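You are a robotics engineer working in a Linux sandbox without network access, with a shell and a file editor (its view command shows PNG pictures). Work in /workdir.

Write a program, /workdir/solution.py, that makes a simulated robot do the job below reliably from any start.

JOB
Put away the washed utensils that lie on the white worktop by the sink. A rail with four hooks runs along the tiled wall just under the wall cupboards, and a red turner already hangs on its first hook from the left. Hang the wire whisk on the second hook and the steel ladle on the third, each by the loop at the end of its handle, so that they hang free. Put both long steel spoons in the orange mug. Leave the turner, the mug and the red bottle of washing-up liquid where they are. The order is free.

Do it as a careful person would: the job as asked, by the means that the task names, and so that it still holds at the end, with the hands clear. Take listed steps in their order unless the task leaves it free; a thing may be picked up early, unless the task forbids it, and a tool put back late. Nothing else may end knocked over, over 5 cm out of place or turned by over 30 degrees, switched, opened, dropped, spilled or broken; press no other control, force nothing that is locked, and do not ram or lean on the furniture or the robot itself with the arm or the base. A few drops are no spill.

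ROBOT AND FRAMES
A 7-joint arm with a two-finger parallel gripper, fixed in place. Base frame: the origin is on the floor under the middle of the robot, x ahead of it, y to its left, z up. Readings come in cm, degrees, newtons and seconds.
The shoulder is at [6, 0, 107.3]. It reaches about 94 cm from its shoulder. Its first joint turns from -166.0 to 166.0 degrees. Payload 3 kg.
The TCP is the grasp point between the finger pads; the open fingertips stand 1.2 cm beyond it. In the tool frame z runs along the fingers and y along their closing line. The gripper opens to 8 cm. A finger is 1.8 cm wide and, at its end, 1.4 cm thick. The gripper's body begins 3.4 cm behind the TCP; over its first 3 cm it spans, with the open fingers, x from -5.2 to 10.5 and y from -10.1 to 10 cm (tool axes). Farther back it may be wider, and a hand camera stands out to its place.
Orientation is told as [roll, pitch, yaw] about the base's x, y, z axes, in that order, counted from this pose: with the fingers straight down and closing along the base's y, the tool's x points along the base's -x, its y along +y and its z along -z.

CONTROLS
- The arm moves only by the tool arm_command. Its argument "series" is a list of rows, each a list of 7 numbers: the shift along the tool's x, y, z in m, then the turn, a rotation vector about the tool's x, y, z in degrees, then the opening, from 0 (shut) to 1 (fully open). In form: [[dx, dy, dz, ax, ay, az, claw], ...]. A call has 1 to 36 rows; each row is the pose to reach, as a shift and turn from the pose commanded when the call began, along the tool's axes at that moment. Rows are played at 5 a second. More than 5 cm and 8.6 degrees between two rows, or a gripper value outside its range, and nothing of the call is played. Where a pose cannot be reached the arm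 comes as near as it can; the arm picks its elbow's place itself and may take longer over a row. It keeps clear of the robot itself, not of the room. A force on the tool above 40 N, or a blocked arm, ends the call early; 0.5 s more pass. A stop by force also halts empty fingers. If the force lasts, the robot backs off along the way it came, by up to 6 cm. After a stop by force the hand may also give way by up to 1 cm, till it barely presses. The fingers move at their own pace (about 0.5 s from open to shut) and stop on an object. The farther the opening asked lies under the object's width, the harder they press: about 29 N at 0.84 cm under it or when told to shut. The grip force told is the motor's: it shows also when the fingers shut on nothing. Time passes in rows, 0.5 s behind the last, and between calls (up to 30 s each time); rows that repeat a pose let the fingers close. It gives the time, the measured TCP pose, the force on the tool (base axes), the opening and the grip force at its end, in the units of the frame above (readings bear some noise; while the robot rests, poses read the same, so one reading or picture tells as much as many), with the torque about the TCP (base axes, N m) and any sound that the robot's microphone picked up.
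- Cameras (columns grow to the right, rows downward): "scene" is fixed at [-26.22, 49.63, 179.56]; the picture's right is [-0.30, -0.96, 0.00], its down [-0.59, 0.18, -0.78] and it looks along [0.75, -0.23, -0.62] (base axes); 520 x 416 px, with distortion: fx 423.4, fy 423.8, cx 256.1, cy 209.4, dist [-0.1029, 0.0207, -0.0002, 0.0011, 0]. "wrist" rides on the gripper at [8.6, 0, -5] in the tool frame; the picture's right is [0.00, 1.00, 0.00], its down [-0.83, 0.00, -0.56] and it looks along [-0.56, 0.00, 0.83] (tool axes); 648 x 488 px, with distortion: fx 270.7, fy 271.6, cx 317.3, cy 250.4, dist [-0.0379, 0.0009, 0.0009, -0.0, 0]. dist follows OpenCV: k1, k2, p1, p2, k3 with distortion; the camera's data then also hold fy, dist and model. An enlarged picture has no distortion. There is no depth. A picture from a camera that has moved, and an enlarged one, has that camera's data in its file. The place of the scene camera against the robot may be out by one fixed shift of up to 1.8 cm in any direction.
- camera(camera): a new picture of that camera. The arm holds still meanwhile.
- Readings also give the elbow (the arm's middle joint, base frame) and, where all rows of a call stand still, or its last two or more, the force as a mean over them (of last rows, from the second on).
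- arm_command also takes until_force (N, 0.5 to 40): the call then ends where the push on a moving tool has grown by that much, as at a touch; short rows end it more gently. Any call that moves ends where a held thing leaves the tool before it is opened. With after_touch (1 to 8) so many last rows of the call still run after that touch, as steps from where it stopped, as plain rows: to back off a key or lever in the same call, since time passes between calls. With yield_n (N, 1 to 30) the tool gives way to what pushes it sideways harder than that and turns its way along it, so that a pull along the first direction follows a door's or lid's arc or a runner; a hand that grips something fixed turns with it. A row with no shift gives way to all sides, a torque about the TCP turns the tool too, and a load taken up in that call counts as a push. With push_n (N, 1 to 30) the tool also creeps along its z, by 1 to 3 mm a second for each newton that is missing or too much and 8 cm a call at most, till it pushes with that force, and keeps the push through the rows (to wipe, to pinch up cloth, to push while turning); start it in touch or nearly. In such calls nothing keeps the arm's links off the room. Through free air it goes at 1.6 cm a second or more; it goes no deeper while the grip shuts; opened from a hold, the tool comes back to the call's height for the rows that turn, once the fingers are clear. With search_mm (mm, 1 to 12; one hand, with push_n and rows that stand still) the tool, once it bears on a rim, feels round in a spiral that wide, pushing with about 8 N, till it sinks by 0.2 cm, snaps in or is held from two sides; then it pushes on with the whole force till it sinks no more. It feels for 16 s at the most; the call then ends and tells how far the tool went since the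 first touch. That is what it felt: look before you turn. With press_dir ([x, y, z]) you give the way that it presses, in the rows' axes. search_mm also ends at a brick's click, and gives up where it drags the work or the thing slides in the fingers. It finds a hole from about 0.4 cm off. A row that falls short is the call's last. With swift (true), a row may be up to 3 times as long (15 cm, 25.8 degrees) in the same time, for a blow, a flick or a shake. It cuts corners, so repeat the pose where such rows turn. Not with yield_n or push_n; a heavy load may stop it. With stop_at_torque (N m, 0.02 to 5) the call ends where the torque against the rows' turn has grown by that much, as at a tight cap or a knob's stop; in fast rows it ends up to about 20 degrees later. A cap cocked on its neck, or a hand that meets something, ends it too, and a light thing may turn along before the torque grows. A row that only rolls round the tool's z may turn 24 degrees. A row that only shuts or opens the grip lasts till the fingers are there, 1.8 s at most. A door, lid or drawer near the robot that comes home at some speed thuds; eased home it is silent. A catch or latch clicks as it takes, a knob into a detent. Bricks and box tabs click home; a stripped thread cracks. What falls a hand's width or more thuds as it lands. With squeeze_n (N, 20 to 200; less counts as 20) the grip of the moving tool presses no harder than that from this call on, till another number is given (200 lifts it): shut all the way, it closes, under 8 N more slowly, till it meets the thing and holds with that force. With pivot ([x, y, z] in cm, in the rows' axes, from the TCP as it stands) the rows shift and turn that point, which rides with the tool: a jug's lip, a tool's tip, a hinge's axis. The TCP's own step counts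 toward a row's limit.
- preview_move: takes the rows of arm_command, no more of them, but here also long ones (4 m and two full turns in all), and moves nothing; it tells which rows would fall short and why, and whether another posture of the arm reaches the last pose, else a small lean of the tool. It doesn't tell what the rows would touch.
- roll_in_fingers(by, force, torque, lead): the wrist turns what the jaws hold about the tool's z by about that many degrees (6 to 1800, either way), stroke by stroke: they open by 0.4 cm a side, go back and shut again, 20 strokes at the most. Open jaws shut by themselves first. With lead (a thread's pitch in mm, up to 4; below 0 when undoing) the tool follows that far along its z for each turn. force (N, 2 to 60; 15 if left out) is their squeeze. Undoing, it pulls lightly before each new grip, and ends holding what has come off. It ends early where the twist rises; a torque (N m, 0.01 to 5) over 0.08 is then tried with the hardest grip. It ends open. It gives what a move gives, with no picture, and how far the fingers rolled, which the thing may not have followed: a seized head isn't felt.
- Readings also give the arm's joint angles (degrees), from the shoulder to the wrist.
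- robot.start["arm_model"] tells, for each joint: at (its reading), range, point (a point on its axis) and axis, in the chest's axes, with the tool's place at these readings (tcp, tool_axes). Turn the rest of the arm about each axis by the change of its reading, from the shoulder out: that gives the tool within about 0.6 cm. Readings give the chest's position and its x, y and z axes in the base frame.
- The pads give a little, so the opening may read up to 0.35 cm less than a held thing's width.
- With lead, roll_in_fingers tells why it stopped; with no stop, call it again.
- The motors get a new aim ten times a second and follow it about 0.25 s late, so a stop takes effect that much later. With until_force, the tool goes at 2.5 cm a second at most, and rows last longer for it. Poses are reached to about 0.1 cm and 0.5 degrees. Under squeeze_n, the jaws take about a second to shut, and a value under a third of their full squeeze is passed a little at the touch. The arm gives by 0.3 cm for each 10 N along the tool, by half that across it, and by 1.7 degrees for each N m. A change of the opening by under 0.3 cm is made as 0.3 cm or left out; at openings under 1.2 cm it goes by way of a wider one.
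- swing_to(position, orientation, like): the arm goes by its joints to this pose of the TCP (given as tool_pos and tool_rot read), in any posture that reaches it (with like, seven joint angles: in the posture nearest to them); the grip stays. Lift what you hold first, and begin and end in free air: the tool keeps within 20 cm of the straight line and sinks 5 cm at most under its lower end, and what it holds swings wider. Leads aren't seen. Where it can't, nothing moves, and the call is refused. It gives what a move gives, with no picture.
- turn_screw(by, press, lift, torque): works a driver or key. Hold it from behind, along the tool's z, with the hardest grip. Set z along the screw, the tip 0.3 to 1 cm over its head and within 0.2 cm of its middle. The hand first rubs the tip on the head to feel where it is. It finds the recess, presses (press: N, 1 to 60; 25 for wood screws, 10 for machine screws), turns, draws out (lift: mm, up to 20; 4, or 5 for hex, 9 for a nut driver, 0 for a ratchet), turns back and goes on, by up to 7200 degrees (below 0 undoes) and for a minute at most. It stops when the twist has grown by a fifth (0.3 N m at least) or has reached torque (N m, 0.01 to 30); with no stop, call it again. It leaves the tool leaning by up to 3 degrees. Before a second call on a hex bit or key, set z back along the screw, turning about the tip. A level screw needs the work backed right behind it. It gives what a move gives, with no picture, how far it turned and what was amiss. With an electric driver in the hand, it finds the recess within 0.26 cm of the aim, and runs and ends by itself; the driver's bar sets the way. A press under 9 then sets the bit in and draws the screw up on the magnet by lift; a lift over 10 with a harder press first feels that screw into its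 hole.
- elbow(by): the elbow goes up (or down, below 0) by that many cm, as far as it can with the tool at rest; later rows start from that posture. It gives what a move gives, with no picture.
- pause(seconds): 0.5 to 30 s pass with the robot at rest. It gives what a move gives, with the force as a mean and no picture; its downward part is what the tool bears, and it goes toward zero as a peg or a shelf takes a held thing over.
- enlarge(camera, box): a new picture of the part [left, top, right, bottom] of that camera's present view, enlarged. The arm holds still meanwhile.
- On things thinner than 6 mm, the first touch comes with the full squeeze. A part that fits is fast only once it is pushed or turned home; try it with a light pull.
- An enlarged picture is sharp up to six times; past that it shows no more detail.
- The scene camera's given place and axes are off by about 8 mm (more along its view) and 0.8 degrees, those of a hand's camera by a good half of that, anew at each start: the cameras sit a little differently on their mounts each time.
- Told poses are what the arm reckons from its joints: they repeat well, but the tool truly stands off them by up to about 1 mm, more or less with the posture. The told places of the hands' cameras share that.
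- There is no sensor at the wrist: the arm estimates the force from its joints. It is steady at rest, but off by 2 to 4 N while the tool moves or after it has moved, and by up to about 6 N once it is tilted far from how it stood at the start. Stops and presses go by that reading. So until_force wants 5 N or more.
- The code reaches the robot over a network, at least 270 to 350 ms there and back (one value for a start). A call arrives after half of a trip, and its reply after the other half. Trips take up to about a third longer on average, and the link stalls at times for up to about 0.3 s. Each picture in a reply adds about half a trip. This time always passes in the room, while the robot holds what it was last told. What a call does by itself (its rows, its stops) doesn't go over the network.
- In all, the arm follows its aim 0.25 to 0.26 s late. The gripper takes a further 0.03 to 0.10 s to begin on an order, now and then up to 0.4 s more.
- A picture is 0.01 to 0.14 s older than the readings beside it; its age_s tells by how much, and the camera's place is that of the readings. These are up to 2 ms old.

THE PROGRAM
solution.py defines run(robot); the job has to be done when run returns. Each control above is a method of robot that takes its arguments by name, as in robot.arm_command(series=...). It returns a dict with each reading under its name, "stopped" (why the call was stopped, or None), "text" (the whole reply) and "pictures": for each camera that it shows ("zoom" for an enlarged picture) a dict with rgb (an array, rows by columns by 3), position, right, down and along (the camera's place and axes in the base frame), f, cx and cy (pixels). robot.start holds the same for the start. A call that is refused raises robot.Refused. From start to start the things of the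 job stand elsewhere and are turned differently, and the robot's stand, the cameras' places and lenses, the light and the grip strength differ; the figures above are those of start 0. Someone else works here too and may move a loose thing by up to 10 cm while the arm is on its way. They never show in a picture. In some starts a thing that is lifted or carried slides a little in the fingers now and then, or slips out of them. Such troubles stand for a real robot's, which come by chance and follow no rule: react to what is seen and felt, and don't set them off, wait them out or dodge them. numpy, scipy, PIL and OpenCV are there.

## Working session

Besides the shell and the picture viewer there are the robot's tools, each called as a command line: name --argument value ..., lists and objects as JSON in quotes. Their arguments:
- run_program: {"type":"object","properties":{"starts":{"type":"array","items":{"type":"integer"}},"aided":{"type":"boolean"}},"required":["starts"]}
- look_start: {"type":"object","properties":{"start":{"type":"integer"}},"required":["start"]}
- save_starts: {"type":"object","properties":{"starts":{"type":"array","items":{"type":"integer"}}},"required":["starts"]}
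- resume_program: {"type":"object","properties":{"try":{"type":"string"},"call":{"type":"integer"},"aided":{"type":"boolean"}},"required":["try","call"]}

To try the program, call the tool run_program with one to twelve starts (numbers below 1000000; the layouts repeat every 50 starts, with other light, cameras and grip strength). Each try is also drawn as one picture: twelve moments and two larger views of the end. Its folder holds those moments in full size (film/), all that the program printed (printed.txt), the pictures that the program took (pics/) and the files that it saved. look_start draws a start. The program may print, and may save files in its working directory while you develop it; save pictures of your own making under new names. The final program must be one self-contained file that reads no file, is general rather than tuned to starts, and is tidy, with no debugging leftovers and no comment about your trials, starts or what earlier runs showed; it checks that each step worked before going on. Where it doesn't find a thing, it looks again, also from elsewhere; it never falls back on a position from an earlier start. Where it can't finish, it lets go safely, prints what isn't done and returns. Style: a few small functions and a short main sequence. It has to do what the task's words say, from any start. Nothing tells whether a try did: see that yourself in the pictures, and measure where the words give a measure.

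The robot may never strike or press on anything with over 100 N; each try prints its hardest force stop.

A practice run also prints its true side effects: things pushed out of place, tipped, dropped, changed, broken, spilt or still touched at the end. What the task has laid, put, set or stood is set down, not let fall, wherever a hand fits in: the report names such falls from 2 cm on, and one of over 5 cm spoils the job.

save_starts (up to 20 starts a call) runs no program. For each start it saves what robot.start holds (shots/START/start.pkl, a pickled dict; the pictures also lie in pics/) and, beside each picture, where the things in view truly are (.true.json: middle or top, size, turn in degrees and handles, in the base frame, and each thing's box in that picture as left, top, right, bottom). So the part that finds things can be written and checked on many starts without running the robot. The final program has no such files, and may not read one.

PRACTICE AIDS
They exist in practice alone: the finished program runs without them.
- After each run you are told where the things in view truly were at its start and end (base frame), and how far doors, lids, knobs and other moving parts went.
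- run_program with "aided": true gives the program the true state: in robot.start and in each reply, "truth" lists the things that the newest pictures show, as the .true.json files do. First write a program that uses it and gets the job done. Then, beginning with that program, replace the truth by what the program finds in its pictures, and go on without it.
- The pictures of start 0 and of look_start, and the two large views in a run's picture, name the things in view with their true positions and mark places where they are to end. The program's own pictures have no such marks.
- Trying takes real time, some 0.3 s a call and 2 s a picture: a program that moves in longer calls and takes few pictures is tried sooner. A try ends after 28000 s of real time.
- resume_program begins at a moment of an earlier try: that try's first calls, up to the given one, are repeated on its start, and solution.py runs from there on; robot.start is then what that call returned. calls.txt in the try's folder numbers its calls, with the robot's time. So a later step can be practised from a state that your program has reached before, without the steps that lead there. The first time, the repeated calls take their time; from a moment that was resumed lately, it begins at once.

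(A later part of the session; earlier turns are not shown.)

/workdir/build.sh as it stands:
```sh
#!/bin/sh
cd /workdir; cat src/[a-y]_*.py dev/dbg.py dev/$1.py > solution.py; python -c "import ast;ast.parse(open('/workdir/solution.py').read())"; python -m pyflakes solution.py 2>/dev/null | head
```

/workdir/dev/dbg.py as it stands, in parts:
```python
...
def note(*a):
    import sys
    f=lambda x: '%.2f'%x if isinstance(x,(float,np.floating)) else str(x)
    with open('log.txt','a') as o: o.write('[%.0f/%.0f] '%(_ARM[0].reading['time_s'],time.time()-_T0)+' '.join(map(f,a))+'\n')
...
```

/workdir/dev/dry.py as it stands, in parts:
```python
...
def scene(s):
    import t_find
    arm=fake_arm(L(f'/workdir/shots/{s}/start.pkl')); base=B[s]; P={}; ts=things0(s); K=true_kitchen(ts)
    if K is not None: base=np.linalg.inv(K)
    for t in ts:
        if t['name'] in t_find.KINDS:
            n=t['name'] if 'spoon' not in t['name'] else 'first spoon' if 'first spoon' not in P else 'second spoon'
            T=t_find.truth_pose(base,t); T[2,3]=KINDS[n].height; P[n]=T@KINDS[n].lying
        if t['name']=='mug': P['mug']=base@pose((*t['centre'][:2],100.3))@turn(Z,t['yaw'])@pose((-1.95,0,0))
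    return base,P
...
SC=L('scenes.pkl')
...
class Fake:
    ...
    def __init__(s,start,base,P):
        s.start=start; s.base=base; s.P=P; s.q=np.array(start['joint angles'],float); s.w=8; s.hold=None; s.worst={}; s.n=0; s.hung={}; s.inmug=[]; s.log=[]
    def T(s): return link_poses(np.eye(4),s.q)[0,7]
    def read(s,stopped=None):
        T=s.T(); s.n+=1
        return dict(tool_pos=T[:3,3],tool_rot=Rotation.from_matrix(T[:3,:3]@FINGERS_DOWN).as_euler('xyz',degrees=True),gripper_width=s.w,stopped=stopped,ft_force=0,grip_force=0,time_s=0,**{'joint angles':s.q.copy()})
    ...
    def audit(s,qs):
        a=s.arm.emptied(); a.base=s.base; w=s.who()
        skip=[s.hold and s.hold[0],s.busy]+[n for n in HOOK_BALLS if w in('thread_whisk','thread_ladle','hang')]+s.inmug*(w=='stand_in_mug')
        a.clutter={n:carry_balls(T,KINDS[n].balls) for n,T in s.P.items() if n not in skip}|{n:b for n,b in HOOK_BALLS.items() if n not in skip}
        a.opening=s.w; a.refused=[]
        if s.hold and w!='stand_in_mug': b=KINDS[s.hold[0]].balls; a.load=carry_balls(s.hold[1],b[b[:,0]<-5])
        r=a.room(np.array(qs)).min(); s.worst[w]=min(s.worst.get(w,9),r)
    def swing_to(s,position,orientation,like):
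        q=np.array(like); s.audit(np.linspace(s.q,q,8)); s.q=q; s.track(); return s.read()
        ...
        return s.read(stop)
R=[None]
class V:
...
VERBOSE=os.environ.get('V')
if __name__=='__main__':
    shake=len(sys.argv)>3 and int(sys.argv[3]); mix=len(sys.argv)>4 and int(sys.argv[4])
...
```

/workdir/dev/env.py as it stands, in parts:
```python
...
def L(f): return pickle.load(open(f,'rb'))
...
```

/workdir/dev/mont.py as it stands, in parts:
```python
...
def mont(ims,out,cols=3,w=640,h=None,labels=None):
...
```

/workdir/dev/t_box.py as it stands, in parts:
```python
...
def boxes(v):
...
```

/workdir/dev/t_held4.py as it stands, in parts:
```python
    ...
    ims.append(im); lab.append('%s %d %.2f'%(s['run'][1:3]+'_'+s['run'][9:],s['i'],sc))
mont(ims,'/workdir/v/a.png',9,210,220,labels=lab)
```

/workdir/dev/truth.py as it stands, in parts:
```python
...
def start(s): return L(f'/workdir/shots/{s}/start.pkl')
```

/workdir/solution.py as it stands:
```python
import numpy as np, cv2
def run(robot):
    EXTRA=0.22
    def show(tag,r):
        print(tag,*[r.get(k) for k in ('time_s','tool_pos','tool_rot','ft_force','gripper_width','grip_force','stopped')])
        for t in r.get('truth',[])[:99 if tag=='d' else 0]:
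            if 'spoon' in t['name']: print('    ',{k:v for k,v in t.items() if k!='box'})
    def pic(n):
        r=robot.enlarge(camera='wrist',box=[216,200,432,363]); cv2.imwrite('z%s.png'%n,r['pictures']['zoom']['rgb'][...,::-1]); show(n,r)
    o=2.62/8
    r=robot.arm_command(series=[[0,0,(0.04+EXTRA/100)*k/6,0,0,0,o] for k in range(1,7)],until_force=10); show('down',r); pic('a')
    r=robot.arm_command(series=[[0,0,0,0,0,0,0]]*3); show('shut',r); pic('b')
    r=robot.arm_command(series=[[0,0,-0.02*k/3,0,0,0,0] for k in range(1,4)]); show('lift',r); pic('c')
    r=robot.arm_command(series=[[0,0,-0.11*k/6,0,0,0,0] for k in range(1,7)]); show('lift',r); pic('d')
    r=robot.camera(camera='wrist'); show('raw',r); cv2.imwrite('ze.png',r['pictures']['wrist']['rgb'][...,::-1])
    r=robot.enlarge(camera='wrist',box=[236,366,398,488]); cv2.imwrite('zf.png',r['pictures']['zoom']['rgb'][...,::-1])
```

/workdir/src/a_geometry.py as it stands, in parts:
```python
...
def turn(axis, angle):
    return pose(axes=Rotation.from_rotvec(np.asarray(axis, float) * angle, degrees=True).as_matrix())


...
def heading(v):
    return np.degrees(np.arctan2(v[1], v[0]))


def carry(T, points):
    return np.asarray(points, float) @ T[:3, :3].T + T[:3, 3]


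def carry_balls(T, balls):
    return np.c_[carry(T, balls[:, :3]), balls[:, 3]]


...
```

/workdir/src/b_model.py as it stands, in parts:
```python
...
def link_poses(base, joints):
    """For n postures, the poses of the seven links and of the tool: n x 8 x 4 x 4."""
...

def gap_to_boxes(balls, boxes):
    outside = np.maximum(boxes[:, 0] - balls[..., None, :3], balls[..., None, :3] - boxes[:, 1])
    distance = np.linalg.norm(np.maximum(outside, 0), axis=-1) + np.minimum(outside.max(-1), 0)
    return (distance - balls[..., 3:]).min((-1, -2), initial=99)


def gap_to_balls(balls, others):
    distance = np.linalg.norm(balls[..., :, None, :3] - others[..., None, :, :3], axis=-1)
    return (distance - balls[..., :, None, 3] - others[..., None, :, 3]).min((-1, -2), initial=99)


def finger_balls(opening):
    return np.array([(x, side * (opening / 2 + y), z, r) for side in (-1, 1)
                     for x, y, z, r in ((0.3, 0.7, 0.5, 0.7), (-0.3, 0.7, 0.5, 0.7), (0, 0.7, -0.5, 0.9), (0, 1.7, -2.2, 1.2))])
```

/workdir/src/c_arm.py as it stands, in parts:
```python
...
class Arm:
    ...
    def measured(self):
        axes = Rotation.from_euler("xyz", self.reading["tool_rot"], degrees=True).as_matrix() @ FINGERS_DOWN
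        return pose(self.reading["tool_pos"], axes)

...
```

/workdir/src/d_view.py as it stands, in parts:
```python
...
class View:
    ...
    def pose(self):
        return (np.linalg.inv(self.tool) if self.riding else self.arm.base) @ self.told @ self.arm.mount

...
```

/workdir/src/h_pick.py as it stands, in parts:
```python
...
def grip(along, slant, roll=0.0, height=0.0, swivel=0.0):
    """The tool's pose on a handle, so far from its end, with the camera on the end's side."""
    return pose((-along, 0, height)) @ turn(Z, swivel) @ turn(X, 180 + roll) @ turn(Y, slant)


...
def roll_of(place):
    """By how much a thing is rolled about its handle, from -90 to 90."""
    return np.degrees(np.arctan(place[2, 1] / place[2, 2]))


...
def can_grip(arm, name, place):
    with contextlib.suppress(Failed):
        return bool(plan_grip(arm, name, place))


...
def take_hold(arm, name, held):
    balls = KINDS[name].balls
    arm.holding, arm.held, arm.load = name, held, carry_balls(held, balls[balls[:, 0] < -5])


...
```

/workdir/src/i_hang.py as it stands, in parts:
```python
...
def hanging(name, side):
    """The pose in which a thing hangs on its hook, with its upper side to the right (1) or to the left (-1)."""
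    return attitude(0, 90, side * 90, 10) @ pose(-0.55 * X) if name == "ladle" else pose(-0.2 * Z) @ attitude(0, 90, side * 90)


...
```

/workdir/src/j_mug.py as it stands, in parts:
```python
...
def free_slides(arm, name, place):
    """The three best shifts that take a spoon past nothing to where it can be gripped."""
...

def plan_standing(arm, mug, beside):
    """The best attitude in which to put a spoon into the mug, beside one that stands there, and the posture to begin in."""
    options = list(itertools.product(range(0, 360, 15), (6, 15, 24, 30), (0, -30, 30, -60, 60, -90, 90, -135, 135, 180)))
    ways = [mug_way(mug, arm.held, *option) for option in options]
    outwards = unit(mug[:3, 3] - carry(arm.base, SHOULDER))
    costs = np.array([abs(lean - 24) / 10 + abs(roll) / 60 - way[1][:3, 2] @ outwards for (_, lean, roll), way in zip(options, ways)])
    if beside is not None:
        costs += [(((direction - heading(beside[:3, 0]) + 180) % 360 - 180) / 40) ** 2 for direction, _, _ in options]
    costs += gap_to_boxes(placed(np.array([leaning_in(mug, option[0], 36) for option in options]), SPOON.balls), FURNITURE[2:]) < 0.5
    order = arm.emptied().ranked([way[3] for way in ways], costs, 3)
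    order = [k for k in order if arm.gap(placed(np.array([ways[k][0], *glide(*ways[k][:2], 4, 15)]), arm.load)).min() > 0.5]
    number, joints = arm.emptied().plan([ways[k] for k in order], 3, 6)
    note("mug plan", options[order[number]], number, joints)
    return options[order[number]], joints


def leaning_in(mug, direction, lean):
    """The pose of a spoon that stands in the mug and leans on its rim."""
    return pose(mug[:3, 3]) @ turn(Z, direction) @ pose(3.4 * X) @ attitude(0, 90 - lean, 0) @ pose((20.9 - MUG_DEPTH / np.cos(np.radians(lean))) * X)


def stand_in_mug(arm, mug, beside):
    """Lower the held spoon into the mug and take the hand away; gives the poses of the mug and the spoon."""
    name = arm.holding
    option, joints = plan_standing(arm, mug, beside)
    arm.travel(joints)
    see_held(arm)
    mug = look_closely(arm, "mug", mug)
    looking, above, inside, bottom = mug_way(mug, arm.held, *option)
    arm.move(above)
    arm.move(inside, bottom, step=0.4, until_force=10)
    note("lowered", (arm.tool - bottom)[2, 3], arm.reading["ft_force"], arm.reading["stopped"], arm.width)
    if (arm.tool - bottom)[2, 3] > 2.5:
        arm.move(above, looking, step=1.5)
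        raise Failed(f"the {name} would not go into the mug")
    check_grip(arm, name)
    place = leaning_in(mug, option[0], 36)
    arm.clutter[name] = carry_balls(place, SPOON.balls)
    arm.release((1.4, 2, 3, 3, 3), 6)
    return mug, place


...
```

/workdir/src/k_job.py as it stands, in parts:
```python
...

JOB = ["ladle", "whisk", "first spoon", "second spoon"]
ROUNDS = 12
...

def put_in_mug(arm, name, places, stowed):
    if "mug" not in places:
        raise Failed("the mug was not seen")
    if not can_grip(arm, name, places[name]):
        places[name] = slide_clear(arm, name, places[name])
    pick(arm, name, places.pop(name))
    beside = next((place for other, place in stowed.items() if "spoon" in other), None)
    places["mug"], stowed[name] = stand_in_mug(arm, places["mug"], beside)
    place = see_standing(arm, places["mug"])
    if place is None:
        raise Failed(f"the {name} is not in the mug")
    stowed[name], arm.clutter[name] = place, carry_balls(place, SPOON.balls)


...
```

```bash
cd /workdir/dev && OMP_NUM_THREADS=1 OPENBLAS_NUM_THREADS=1 timeout 550 python -m cProfile -o /tmp/p.out dry.py 1 2 && python -c "
import pstats; pstats.Stats('/tmp/p.out').sort_stats('cumtime').print_stats(32)" | cut -c1-150 | tail -40
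```

```text
1  90s 280 calls OK {} []
         15308978 function calls (15281486 primitive calls) in 91.206 seconds

   Ordered by: cumulative time
   List reduced from 2404 to 32 due to restriction <32>

   ncalls  tottime  percall  cumtime  percall filename:lineno(function)
    416/1    0.005    0.000   91.208   91.208 {built-in method builtins.exec}
        1    0.000    0.000   91.208   91.208 dry.py:1(<module>)
        1    0.000    0.000   90.374   90.374 /workdir/src/k_job.py:54(run)
        1    0.000    0.000   84.502   84.502 /workdir/src/k_job.py:46(work_through)
     5886    0.383    0.000   76.588    0.013 /workdir/src/c_arm.py:93(room)
    19400    0.487    0.000   72.453    0.004 /workdir/src/c_arm.py:83(gap)
       30    0.000    0.000   69.570    2.319 /workdir/src/c_arm.py:198(travel)
       30    0.001    0.000   67.202    2.240 /workdir/src/c_arm.py:161(route)
     3403    0.144    0.000   67.055    0.020 /workdir/src/c_arm.py:166(free)
        8    0.076    0.010   62.794    7.849 /workdir/src/c_arm.py:28(shortened)
    31172   21.598    0.001   55.343    0.002 /workdir/src/b_model.py:91(gap_to_balls)
     6206    0.060    0.000   51.101    0.008 /workdir/src/c_arm.py:88(hand_room)
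        2    0.000    0.000   48.564   24.282 /workdir/src/k_job.py:9(put_on_hook)
       22    0.004    0.000   44.499    2.023 /workdir/src/c_arm.py:244(face)
   338972   39.937    0.000   39.937    0.000 {method 'reduce' of 'numpy.ufunc' objects}
        2    0.000    0.000   29.596   14.798 /workdir/src/k_job.py:19(put_in_mug)
        2    0.000    0.000   28.212   14.106 /workdir/src/i_hang.py:22(find_hook)
        2    0.001    0.001   23.861   11.930 /workdir/src/j_mug.py:75(stand_in_mug)
    19402    6.142    0.000   18.120    0.001 /workdir/src/b_model.py:85(gap_to_boxes)
       22    0.016    0.001   13.208    0.600 /workdir/src/c_arm.py:115(plan)
       18    0.003    0.000   11.932    0.663 /workdir/src/h_pick.py:37(plan_grip)
        4    0.000    0.000   11.591    2.898 /workdir/src/h_pick.py:146(pick)
        4    0.000    0.000   10.998    2.749 /workdir/src/h_pick.py:123(close_on)
        4    0.000    0.000    9.952    2.488 /workdir/src/i_hang.py:145(see_hanging)
     2297    1.695    0.001    9.154    0.004 /workdir/src/b_model.py:58(solve_joints)
       12    0.000    0.000    8.749    0.729 /workdir/src/h_pick.py:47(can_grip)
    75817    0.045    0.000    8.329    0.000 {method 'max' of 'numpy.ndarray' objects}
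      412    0.030    0.000    6.895    0.017 /workdir/src/c_arm.py:137(postures)
12388/11957    0.004    0.000    6.359    0.001 {built-in method builtins.min}
       10    0.000    0.000    6.341    0.634 /workdir/src/k_job.py:49(<lambda>)
```

```bash
cd /workdir && python - <<'E'
f='src/b_model.py'; s=open(f).read()
a=s.index('def gap_to_boxes'); b=s.index('def finger_balls')
s=s[:a]+'''def gap_to_boxes(balls, boxes):
    x, y, z = (np.maximum(boxes[:, 0, k] - balls[..., k, None], balls[..., k, None] - boxes[:, 1, k]) for k in range(3))
    distance = np.sqrt(sum(np.maximum(outside, 0) ** 2 for outside in (x, y, z))) + np.minimum(np.maximum(np.maximum(x, y), z), 0)
    return (distance.min(-1) - balls[..., 3]).min(-1, initial=99)


def gap_to_balls(balls, others):
    a, b = balls[..., :3], others[..., :3].swapaxes(-1, -2)
    distance = np.sqrt(np.abs((a ** 2).sum(-1, keepdims=True) + (b ** 2).sum(-2, keepdims=True) - 2 * a @ b))
    return ((distance - others[..., None, :, 3]).min(-1, initial=99) - balls[..., 3]).min(-1, initial=99)


'''+s[b:]
open(f,'w').write(s)
E
cd dev; export OMP_NUM_THREADS=1 OPENBLAS_NUM_THREADS=1; (timeout 570 python dry.py 4 22 > /tmp/d1.txt 2>&1 &) ; timeout 570 python dry.py 22 40 > /tmp/d2.txt 2>&1; cat /tmp/d1.txt /tmp/d2.txt
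```

```text
4  26s 257 calls OK {} []
5  21s 276 calls OK {} ['slide second spoon']
6  29s 266 calls OK {} []
7  22s 240 calls OK {} []
8  21s 275 calls OK {} ['slide second spoon']
9  20s 246 calls OK {} ['slide first spoon', 'slide second spoon']
10  24s 260 calls OK {'free_hand': np.float64(-0.0), 'swing_to': np.float64(-0.0)} ['slide first spoon']
11  18s 259 calls OK {} ['slide first spoon']
12  16s 239 calls OK {} []
13  24s 287 calls OK {} ['slide first spoon', 'slide second spoon']
14  24s 242 calls OK {} ['slide second spoon']
15  18s 233 calls OK {} ['slide first spoon']
16  23s 263 calls OK {'free_hand': np.float64(-2.5), 'swing_to': np.float64(-2.5)} []
17  30s 258 calls OK {} []
18  20s 274 calls OK {} ['slide first spoon']
19  17s 285 calls OK {} []
20  20s 248 calls OK {} ['slide second spoon']
21  32s 260 calls OK {} ['slide second spoon']
22  27s 241 calls OK {'close_on': np.float64(-0.0), 'pick': np.float64(-0.0)} []
23  33s 258 calls ['ladle', 'whisk', 'first spoon'] {} ["FAILED the arm can't get there", "FAILED the arm can't get there", "FAILED the arm can't get there", "FAILED the arm can't get there", 'Not put away: second spoon']
24  16s 265 calls OK {} ['slide second spoon']
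25  20s 260 calls OK {} []
26  38s 282 calls OK {'free_hand': np.float64(-4.0), 'swing_to': np.float64(-2.7)} ['short in free_hand', 'FAILED the arm stopped: short of its aim']
27  21s 262 calls OK {} ['slide first spoon', 'slide second spoon']
28  22s 264 calls OK {} []
29  27s 263 calls OK {} []
30  18s 259 calls OK {} ['slide second spoon']
31  22s 259 calls OK {} []
32  19s 249 calls OK {} []
33  14s 218 calls OK {} []
34  22s 249 calls OK {} []
35  17s 253 calls OK {} ['slide second spoon']
36  20s 266 calls OK {} ['slide first spoon', 'slide second spoon']
37  16s 229 calls OK {} []
38  33s 259 calls OK {'free_hand': np.float64(-0.8), 'swing_to': np.float64(-0.8)} []
39  22s 250 calls OK {} []
```

```bash
cd /workdir/dev; export OMP_NUM_THREADS=1 OPENBLAS_NUM_THREADS=1; cat > t_lay2.py <<'E'
from dry import *
def plot(P,base,extra=()):
    im=np.full((800,1000,3),255,np.uint8); f=lambda p:(int((10-p[1])*8),int((10-p[0])*8))
    for b in FURNITURE: cv2.rectangle(im,f(b[0]),f(b[1]),(150,150,150) if b[0,2]<95 else (200,220,255),1)
    cv2.line(im,f((FRONT,RIGHT_END)),f((5,RIGHT_END)),(0,0,0)); cv2.rectangle(im,f(SINK_BOX[0]),f(SINK_BOX[1]),(0,0,255))
    for n,T in P.items():
        for b in carry_balls(T,KINDS[n].balls): cv2.circle(im,f(b),int(b[3]*8),(255,128,0) if n=='mug' else (0,0,0))
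        cv2.putText(im,n,f(T[:3,3]),0,.5,(255,0,0))
    cv2.circle(im,f(carry(base,SHOULDER)),20,(0,160,0),2)
    return im
if __name__=='__main__':
    for s in (26,16,38,10): print(s,L(f'/workdir/shots/{s}/start.pkl')['joint angles'])
    mont([plot(SC[s][1],SC[s][0]) for s in map(int,sys.argv[1:])],'/workdir/v/a.png',2,900,720,labels=sys.argv[1:])
E
python t_lay2.py 23 22
```

```text
26 [117.5, -13.4, -8.3, 64.9, -2.4, 128.3, 107.9]
16 [74.6, -15.7, 13.7, 66.8, 4.7, 128.4, 90.7]
38 [68.8, -17.3, 11.2, 68.4, 4.3, 128.3, 82.1]
10 [70.2, -17.4, 8.7, 68.7, 3.3, 128.4, 80.5]
```

View /workdir/v/a.png

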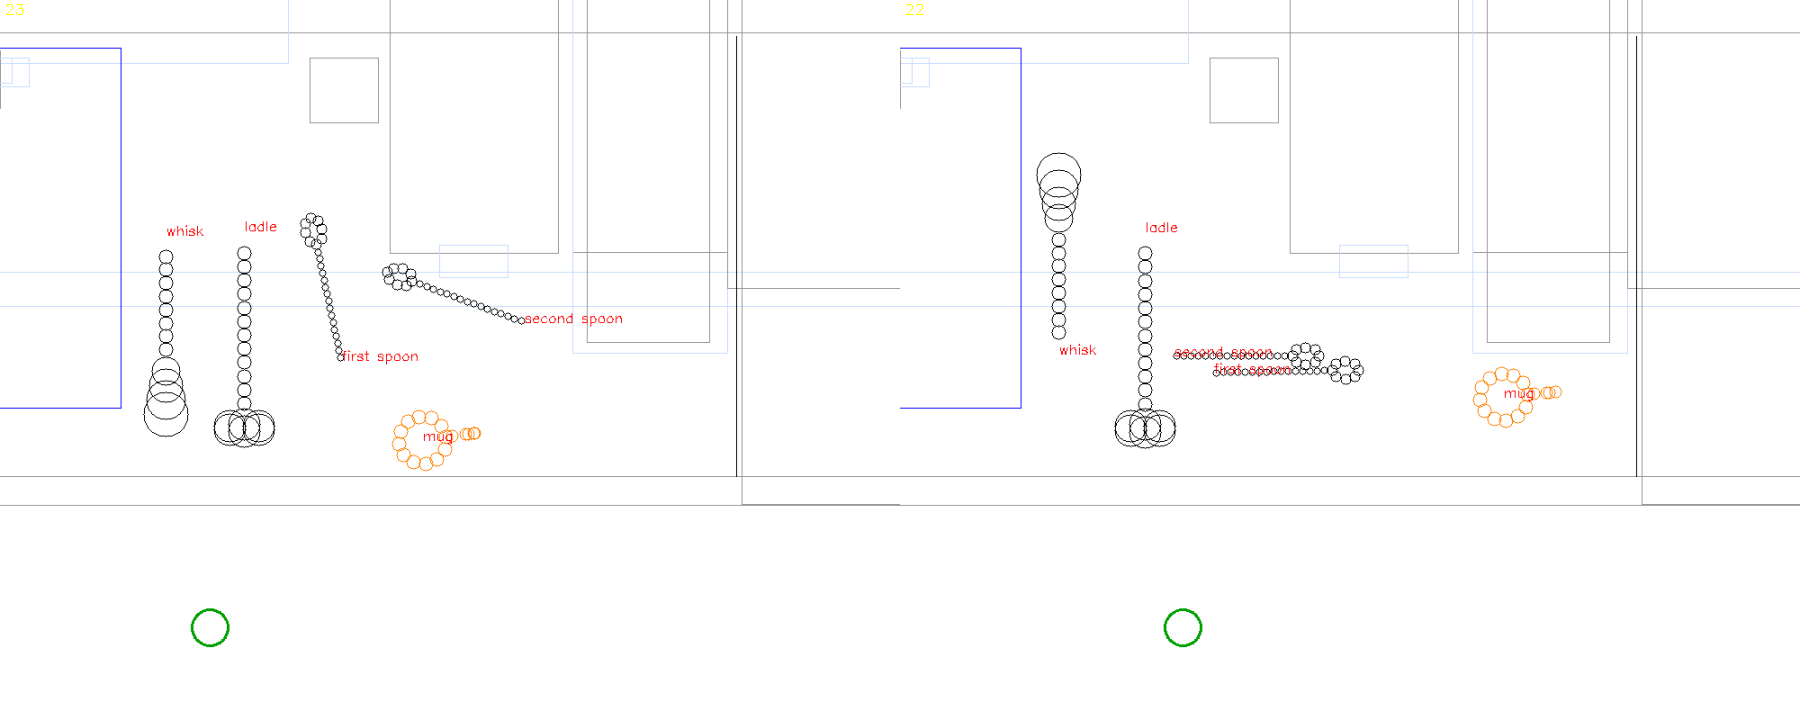

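```bash
cd /workdir/dev; export OMP_NUM_THREADS=1 OPENBLAS_NUM_THREADS=1; cat > t_23.py <<'E'
from dry import *
s=23; base,P=SC[s]; P=dict(P); R[0]=r=Fake(L(f'/workdir/shots/{s}/start.pkl'),base,P); arm=Arm(r); arm.base=base
name='second spoon'; place=P[name]
for withspoon in (0,1):
    arm.clutter={n:carry_balls(P[n],KINDS[n].balls) for n in ('mug',name)}
    if withspoon: arm.clutter['first spoon']=carry_balls(leaning_in(P['mug'],D,36),SPOON.balls)
    print(free_slides(arm,name,place))
    if not withspoon:
        arm.held=np.linalg.inv(grip(5,-4.2)); take_hold(arm,'first spoon',arm.held); o,_=plan_standing(arm,P['mug'],None); D=o[0]; print(o); arm.load=NO_BALLS
E
python t_23.py; V=1 python dry.py 23 24 | cut -c1-200 | head -30
```

```text
[array([-3.,  0.,  0.]), array([-2.82,  1.03,  0.  ]), array([-2.82, -1.03,  0.  ])]
(15, 24, 0)
[array([-3.,  0.,  0.]), array([-2.82,  1.03,  0.  ]), array([-2.82, -1.03,  0.  ])]
hook ladle 1 [  0.  -10.  142.3] 
down [-0.01  0.01 -0.   -0.02 -0.    0.  ] 0 None
grip 1.17 0
plan 0 [array([ 83., -62.,  48.]), array([ 83., -62.,  48.])] [ 43.02  20.48 -10.37  87.54 100.03 101.71  94.02]
lowered 0 [0.09 0.92 0.28] 0 touch expected 0.5335605706101345
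swung 0 None
hangs ladle 1.0 0
hook whisk 1 [  0.    0.  142.3] 
loop 1 [-22.64 -13.01  91.98] 17.0 
down [-0. -0. -0. -0.  0.  0.] 0 None
grip 2.08 0
plan 55 [array([-86., -39.,   6.]), array([-63., -75.,  -7.])] [  91.22    4.12  -20.31  102.12 -106.28   75.42 -142.34]
hook again 1 [0. 0. 0.] 
lowered 0 [-1.4 -0.   1. ] 0 None
tug [-1.55 -0.09  0.94] 0 touch
swung 0 None
hangs whisk 1.0 0
down [ 0.01 -0.   -0.    0.01  0.01  0.  ] 0 None
grip 0.82 0
mug plan (15, 24, 0) 0 [-27.27 -36.82 -10.66 142.99  29.05  78.73  77.19]
lowered 0.0003317763374752758 0 None 0.82
stands 1 15.011885342388616 [-1.15  2.43 -1.13 12.74  7.95  7.96] 0
FAILED the arm can't get there
hangs ladle 1.0 0
hangs whisk 1.0 0
stands 1 15.011885342388616 [-1.15  2.43 -1.13 12.74  7.95  7.96] 0
FAILED the arm can't get there
hangs ladle 1.0 0
hangs whisk 1.0 0
stands 1 15.011885342388616 [-1.15  2.43 -1.13 12.74  7.95  7.96] 0
```

```bash
cd /workdir && cat > dev/ed.py <<'E'
def sub(f,a,b):
    f='/workdir/src/'+f; s=open(f).read(); assert s.count(a)==1,(f,a,s.count(a)); open(f,'w').write(s.replace(a,b))
def cut(f,a,b,new):
    f='/workdir/src/'+f; s=open(f).read(); i=s.index(a); j=s.index(b,i) if b else len(s); open(f,'w').write(s[:i]+new+s[j:])
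E
cd dev; python - <<'E'
from ed import *
f='j_mug.py'
sub(f,'''def plan_standing(arm, mug, beside):
    """The best attitude in which to put a spoon into the mug, beside one that stands there, and the posture to begin in."""''','''def plan_standing(arm, mug, towards):
    """The best attitude in which to put a spoon into the mug, to lean about the way wished, and the posture to begin in."""''')
sub(f,'''    if beside is not None:
        costs += [(((direction - heading(beside[:3, 0]) + 180) % 360 - 180) / 40) ** 2 for direction, _, _ in options]
''','''    costs += [(((direction - heading(towards) + 180) % 360 - 180) / 50) ** 2 for direction, _, _ in options]
''')
sub(f,"def stand_in_mug(arm, mug, beside):","def stand_in_mug(arm, mug, towards):")
sub(f,"plan_standing(arm, mug, beside)","plan_standing(arm, mug, towards)")
f='k_job.py'
sub(f,'''def put_in_mug(arm, name, places, stowed):
''','''def put_in_mug(arm, name, places, stowed):
    """The spoon is to lean beside the other if that stands in the mug already, and else out of the way to it."""
''')
sub(f,'''    beside = next((place for other, place in stowed.items() if "spoon" in other), None)
    places["mug"], stowed[name] = stand_in_mug(arm, places["mug"], beside)
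''','''    other = JOB[2] if name == JOB[3] else JOB[3]
    towards = stowed[other][:3, 0] if other in stowed else (places["mug"] - places.get(other, arm.base))[:3, 3]
    places["mug"], stowed[name] = stand_in_mug(arm, places["mug"], towards)
''')
E
export OMP_NUM_THREADS=1 OPENBLAS_NUM_THREADS=1; (timeout 570 python dry.py 0 20 1 > /tmp/d1.txt 2>&1 &) ; python dry.py 23 24; timeout 540 python dry.py 20 40 1 > /tmp/d2.txt 2>&1; cat /tmp/d1.txt /tmp/d2.txt
```

```text
23  26s 233 calls OK {} ['slide second spoon']
0  19s 268 calls OK {} ['slide first spoon']
1  21s 281 calls OK {} []
2  22s 292 calls OK {} ['slide first spoon']
3  18s 261 calls OK {} ['slide second spoon']
4  24s 355 calls OK {} ["FAILED the arm can't get there", 'lay down whisk']
5  31s 287 calls OK {} ['slide second spoon']
6  24s 270 calls OK {} []
7  21s 232 calls OK {} []
8  20s 246 calls OK {} ['slide second spoon']
9  18s 251 calls OK {} ['slide second spoon']
10  19s 251 calls OK {'free_hand': np.float64(-0.0), 'swing_to': np.float64(-0.0)} ['slide first spoon']
11  18s 277 calls OK {} ['slide first spoon']
12  23s 272 calls OK {} []
13  20s 282 calls OK {} ['slide first spoon', 'slide second spoon']
14  21s 244 calls OK {} ['slide second spoon']
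15  23s 272 calls OK {} ['slide first spoon']
16  19s 266 calls OK {'free_hand': np.float64(-2.5), 'swing_to': np.float64(-2.5)} []
17  24s 282 calls ['ladle', 'first spoon', 'second spoon'] {} ["FAILED the arm can't get there", "FAILED the arm can't get there", "FAILED the arm can't get there", "FAILED the arm can't get there", 'Not put away: whisk']
18  19s 258 calls OK {} ['slide first spoon']
20  15s 252 calls OK {} ['slide second spoon']
21  20s 268 calls OK {} ['slide first spoon', 'slide second spoon']
22  23s 336 calls OK {'close_on': np.float64(-0.0), 'pick': np.float64(-0.0)} ["FAILED the arm can't get there", 'lay down whisk']
23  17s 234 calls OK {} ['slide second spoon']
24  16s 265 calls OK {} ['slide second spoon']
25  19s 254 calls OK {} []
26  28s 284 calls OK {'free_hand': np.float64(-4.0), 'swing_to': np.float64(-2.7)} ['short in free_hand', 'FAILED the arm stopped: short of its aim']
27  18s 263 calls OK {} ['slide first spoon']
28  24s 243 calls OK {} []
29  26s 258 calls OK {'swing_to': np.float64(-10.1), 'stand_in_mug': np.float64(-11.6)} []
30  15s 252 calls OK {} ['slide second spoon']
31  28s 269 calls OK {} []
32  15s 270 calls OK {} ['slide first spoon']
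33  18s 256 calls OK {} []
34  22s 263 calls OK {} []
35  16s 253 calls OK {} ['slide second spoon']
36  15s 252 calls OK {} ['slide second spoon']
37  13s 236 calls OK {} []
38  27s 281 calls OK {'free_hand': np.float64(-0.8), 'swing_to': np.float64(-0.8)} []
39  17s 248 calls OK {} []
```

```bash
cd /workdir/dev; export OMP_NUM_THREADS=1 OPENBLAS_NUM_THREADS=1; python - <<'E'
s=open('dry.py').read()
s=s.replace("s.worst[w]=min(s.worst.get(w,9),r)","s.worst[w]=min(s.worst.get(w,9),r)\n        if r<-1 and VERBOSE: print_('AUDIT',w,r,qs[0],qs[-1],link_poses(s.base,np.array(qs))[:,3,2,2].round(2))")
s=s.replace("R=[None]","R=[None]; print_=print")
s=s.replace("        R[0]=r=Fake(","        if VERBOSE: pickle.dump((P,SC[b][0]),open('lastP.pkl','wb'))\n        R[0]=r=Fake(")
open('dry.py','w').write(s)
E
V=1 python dry.py 29 30 1 | cut -c1-250 | tail -22; V=1 python dry.py 17 18 1 | tail -1; python - <<'E'
from t_lay2 import *
P,b=L('lastP.pkl'); print(roll_of(P['whisk']),P['whisk'][:3,3]); mont([plot(P,b)],'/workdir/v/a.png',1,900,720)
E
```

```text
down [-0. -0.  0.  0. -0.  0.] 0 None
grip 0.82 0
mug plan (285, 24, 30) 6 [  90.78   33.13 -121.9   129.58   62.07   51.65  116.  ]
AUDIT stand_in_mug -11.609467187452884 [ 102.38  -24.79 -106.7   110.63   52.16   -3.78  115.63] [ 101.61  -49.04 -100.1   116.18   42.44  -21.87  105.63] [-0.4  -0.41 -0.43 -0.44 -0.45 -0.47 -0.48 -0.49 -0.51 -0.52 -0.53 -0.55 -0.56 -0.57 -0.59 -0.6
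AUDIT stand_in_mug -11.609467187452884 [ 101.61  -49.04 -100.1   116.18   42.44  -21.87  105.63] [ 101.61  -49.04 -100.1   116.18   42.44  -21.87  105.63] [-0.74]
lowered 0.0022815426270312855 0 None 0.82
AUDIT stand_in_mug -11.609467187452884 [ 101.61  -49.04 -100.1   116.18   42.44  -21.87  105.63] [ 101.61  -49.04 -100.1   116.18   42.44  -21.87  105.63] [-0.74 -0.74 -0.74 -0.74 -0.74 -0.74]
AUDIT stand_in_mug -11.609467187452884 [ 101.61  -49.04 -100.1   116.18   42.44  -21.87  105.63] [ 101.61  -49.04 -100.1   116.18   42.44  -21.87  105.63] [-0.74]
AUDIT stand_in_mug -11.609467187452884 [ 101.61  -49.04 -100.1   116.18   42.44  -21.87  105.63] [ 88.08 -45.93 -90.03 126.49  43.98 -21.7  106.46] [-0.74 -0.74 -0.74 -0.73 -0.73 -0.72 -0.72 -0.72]
AUDIT stand_in_mug -10.106794446337148 [ 88.08 -45.93 -90.03 126.49  43.98 -21.7  106.46] [ 88.08 -45.93 -90.03 126.49  43.98 -21.7  106.46] [-0.72]
AUDIT swing_to -10.106794446337148 [ 88.08 -45.93 -90.03 126.49  43.98 -21.7  106.46] [ 81.3  -36.4  -88.72 121.38  44.98  -7.9  104.34] [-0.72 -0.7  -0.68 -0.67 -0.65 -0.63 -0.61 -0.59]
AUDIT swing_to -2.596346768215003 [ 81.3  -36.4  -88.72 121.38  44.98  -7.9  104.34] [ 74.51 -26.87 -87.42 116.28  45.97   5.89 102.21] [-0.59 -0.57 -0.55 -0.53 -0.51 -0.49 -0.47 -0.45]
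stands 1 -99.25690751702362 [ -6.1   -9.24   8.19 -84.23   5.89 -52.63] 0
down [-0.   -0.01 -0.    0.   -0.01  0.  ] 0 None
grip 0.82 0
mug plan (270, 15, 0) 8 [  20.32  -13.02  -23.58  126.82  -40.8    44.45 -114.42]
lowered 0.0009367941941746949 0 None 0.82
stands 1 -89.98541108324366 [ -5.39  -9.36   6.85 -76.36   6.28 -47.72] 0
hangs ladle 1.0 0
hangs whisk 1.0 0
stands 1 -89.98541108324366 [ -5.39  -9.36   6.85 -76.36   6.28 -47.72] 0
29  25s 258 calls OK {'swing_to': np.float64(-10.1), 'stand_in_mug': np.float64(-11.6)} []
17  24s 282 calls ['ladle', 'first spoon', 'second spoon'] {} ["FAILED the arm can't get there", "FAILED the arm can't get there", "FAILED the arm can't get there", "FAILED the arm can't get there", 'Not put away: whisk']
50.20221051723315 [-2.14 -9.9  91.98]
```

View /workdir/v/a.png

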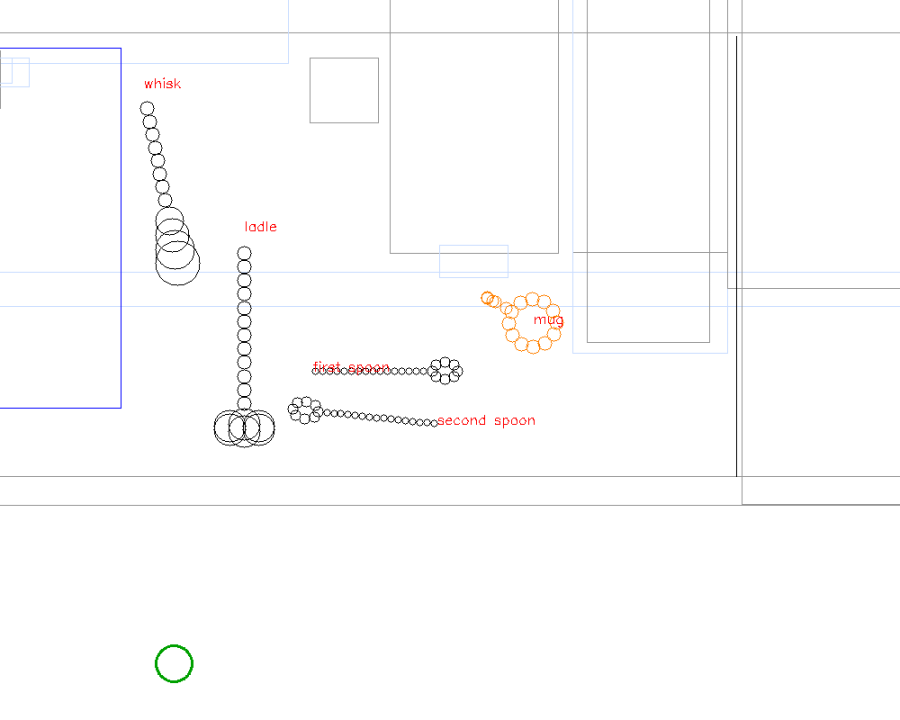

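```bash
cd /workdir/dev; export OMP_NUM_THREADS=1 OPENBLAS_NUM_THREADS=1; cat > t_17.py <<'E'
from dry import *
P,base=L('lastP.pkl'); R[0]=r=Fake(L(f'/workdir/shots/17/start.pkl'),base,P); arm=Arm(r); arm.base=base
arm.clutter={n:carry_balls(P[n],KINDS[n].balls) for n in P}
w=P['whisk']
for side in (0,1,-1):
    if side: arm.clutter['ladle']=carry_balls(pose((0,-10,SEAT))@hanging('ladle',side),LADLE.balls)
    print(side,[can_grip(arm,'whisk',w@turn(X,a-roll_of(w))) for a in (-50,0,17,50)])
E
python t_17.py; V=1 python dry.py 17 18 1 | cut -c1-200 | head -14
```

```text
0 [True, True, True, True]
1 [None, None, None, None]
-1 [None, None, None, None]
hook ladle 1 [  0.  -10.  142.3] 
down [-0.    0.03 -0.03 -0.08  0.04  0.02] 0 None
grip 1.17 0
plan 1 [array([ 79., -66.,  44.]), array([ 77., -68.,  41.])] [ 38.72  27.48  -8.39  78.53 101.7   97.57  95.52]
lowered 0 [0.09 0.82 0.28] 0 touch expected 0.5131643091530287
swung 0 None
hangs ladle 1.0 0
down [-0.01 -0.01 -0.    0.   -0.02  0.01] 0 None
grip 0.82 0
mug plan (285, 6, 60) 26 [-84.89 -22.22  63.86 121.3   57.68  57.28 102.47]
lowered -0.0011853107148454 0 None 0.82
stands 1 -74.943954268996 [ -4.25  -9.04   4.71 -63.6    6.82 -39.74] 0
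down [-0.    0.01 -0.   -0.    0.    0.  ] 0 None
grip 0.82 0
```

```bash
cd /workdir/dev; python - <<'E'
from ed import *
sub('k_job.py','JOB = ["ladle", "whisk",','JOB = ["whisk", "ladle",')
E
export OMP_NUM_THREADS=1 OPENBLAS_NUM_THREADS=1; (timeout 570 python dry.py 0 20 2 7 > /tmp/d1.txt 2>&1 &) ; timeout 560 python dry.py 20 40 2 7 > /tmp/d2.txt 2>&1; cat /tmp/d1.txt /tmp/d2.txt
```

```text
0  25s 256 calls OK {} ['slide first spoon', 'slide second spoon']
1  14s 237 calls OK {} []
2  32s 252 calls OK {} ['slide first spoon']
3  39s 266 calls OK {'free_hand': np.float64(-0.0), 'swing_to': np.float64(-0.0)} ['slide second spoon']
4  24s 253 calls OK {} []
5  21s 244 calls OK {} ['slide second spoon']
6  26s 254 calls OK {} []
7  44s 267 calls OK {} []
8  24s 259 calls OK {} ['slide second spoon']
9  17s 240 calls OK {'free_hand': np.float64(-2.5), 'swing_to': np.float64(-2.5)} ['slide first spoon', 'slide second spoon']
10  22s 248 calls OK {} []
11  25s 281 calls OK {} ['slide first spoon']
12  14s 231 calls OK {} []
13  21s 265 calls OK {} ['slide first spoon', 'slide second spoon']
14  20s 218 calls OK {} []
15  34s 251 calls OK {} ['slide first spoon']
16  28s 242 calls OK {} []
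17  23s 241 calls OK {} []
18  15s 248 calls OK {} ['slide first spoon']
19  21s 251 calls OK {'free_hand': np.float64(-4.0), 'swing_to': np.float64(-2.7)} ['short in free_hand', 'FAILED the arm stopped: short of its aim']
20  15s 234 calls OK {} ['slide second spoon']
21  28s 255 calls OK {} ['slide second spoon']
22  17s 245 calls OK {'close_on': np.float64(-0.0), 'pick': np.float64(-0.0)} []
23  21s 235 calls OK {} ['slide second spoon']
24  38s 364 calls OK {} ["FAILED the arm can't get there", 'lay down whisk', 'slide second spoon']
25  30s 251 calls OK {} []
26  28s 250 calls OK {} []
27  28s 236 calls OK {} ['slide second spoon']
28  35s 346 calls OK {} ["FAILED the arm can't get there", 'lay down whisk', 'slide second spoon']
29  28s 240 calls OK {} []
30  26s 254 calls OK {} ['slide second spoon']
31  23s 241 calls OK {'free_hand': np.float64(-0.8), 'swing_to': np.float64(-0.8)} []
32  27s 243 calls OK {} []
33  24s 251 calls OK {} ['slide first spoon']
34  23s 222 calls OK {'swing_to': np.float64(-1.7), 'pick': np.float64(-1.7)} []
35  19s 241 calls OK {} ['slide second spoon']
36  19s 210 calls OK {} ['slide second spoon']
37  28s 200 calls OK {} []
38  35s 258 calls OK {} []
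39  19s 232 calls OK {} []
```

```bash
cd /workdir && cat >> dev/dbg.py <<'E'
_arr=Arm.arrived; _LAST={}
def _arrived(self,told,may_stop=False):
    import sys
    r=self.reading; f=sys._getframe(1)
    while f.f_code.co_name in('move','swing','travel','<genexpr>','release','face','look_down','_arrived'): f=f.f_back
    who=f.f_code.co_name
    pickle.dump(dict(who=who,base=self.base,told=told,holding=self.holding,held=self.held,**{k:v for k,v in r.items() if k not in('pictures','text')}),open('calls.pkl','ab'))
    if r['stopped'] and (not may_stop or 'as much as was asked' not in r['stopped']): note('STOP',who,r['stopped'][:90],r['ft_force'],self.joints)
    ts=[t for t in r.get('truth',[]) if 'centre' in t]
    if self.holding:
        Ti=np.linalg.inv(self.measured()); c=[np.r_[carry(Ti,t['centre']),carry(Ti,t['handles'][0]) if t.get('handles') else []] for t in ts if self.holding.split()[-1] in t['name']]
        if c:
            c=min(c,key=lambda p:np.linalg.norm(p[:3])); l=_LAST.get('held')
            if l is None or len(l)!=len(c) or np.abs(c-l).max()>.28: note('   TRUE in hand',who,c,'' if l is None or len(l)!=len(c) else c-l); _LAST['held']=c
    else: _LAST.pop('held',None)
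    for t in ts:
        if any(w in t['name'] for w in('spoon','whisk','ladle')): continue
        l=_LAST.setdefault(t['name'],(np.array(t['centre']),t.get('yaw',0)))
        if .35<np.abs(t['centre']-l[0]).max()<15 and sum(u['name']==t['name'] for u in ts)==1: note('   TRUE moved',who,t['name'],t['centre']-l[0]); _LAST[t['name']]=(np.array(t['centre']),t.get('yaw',0))
    return _arr(self,told,may_stop)
Arm.arrived=_arrived
E
cat > sum.sh <<'E'
#!/bin/sh
n=${1:-$(ls /workdir/runs | tail -1 | cut -c1-3)}
for d in /workdir/runs/${n}_*; do echo "== $(basename $d) $(tail -1 $d/log.txt | cut -d' ' -f1) $(tail -1 $d/printed.txt | cut -c1-100)"; grep "FAILED\|refused\|lay down\|STOP\|TRUE moved\|TRUE.*\] \[.*\] *\[" $d/log.txt | cut -c1-200; done
E
./build.sh full; wc solution.py
```

```text
 1360  9084 72787 solution.py
```

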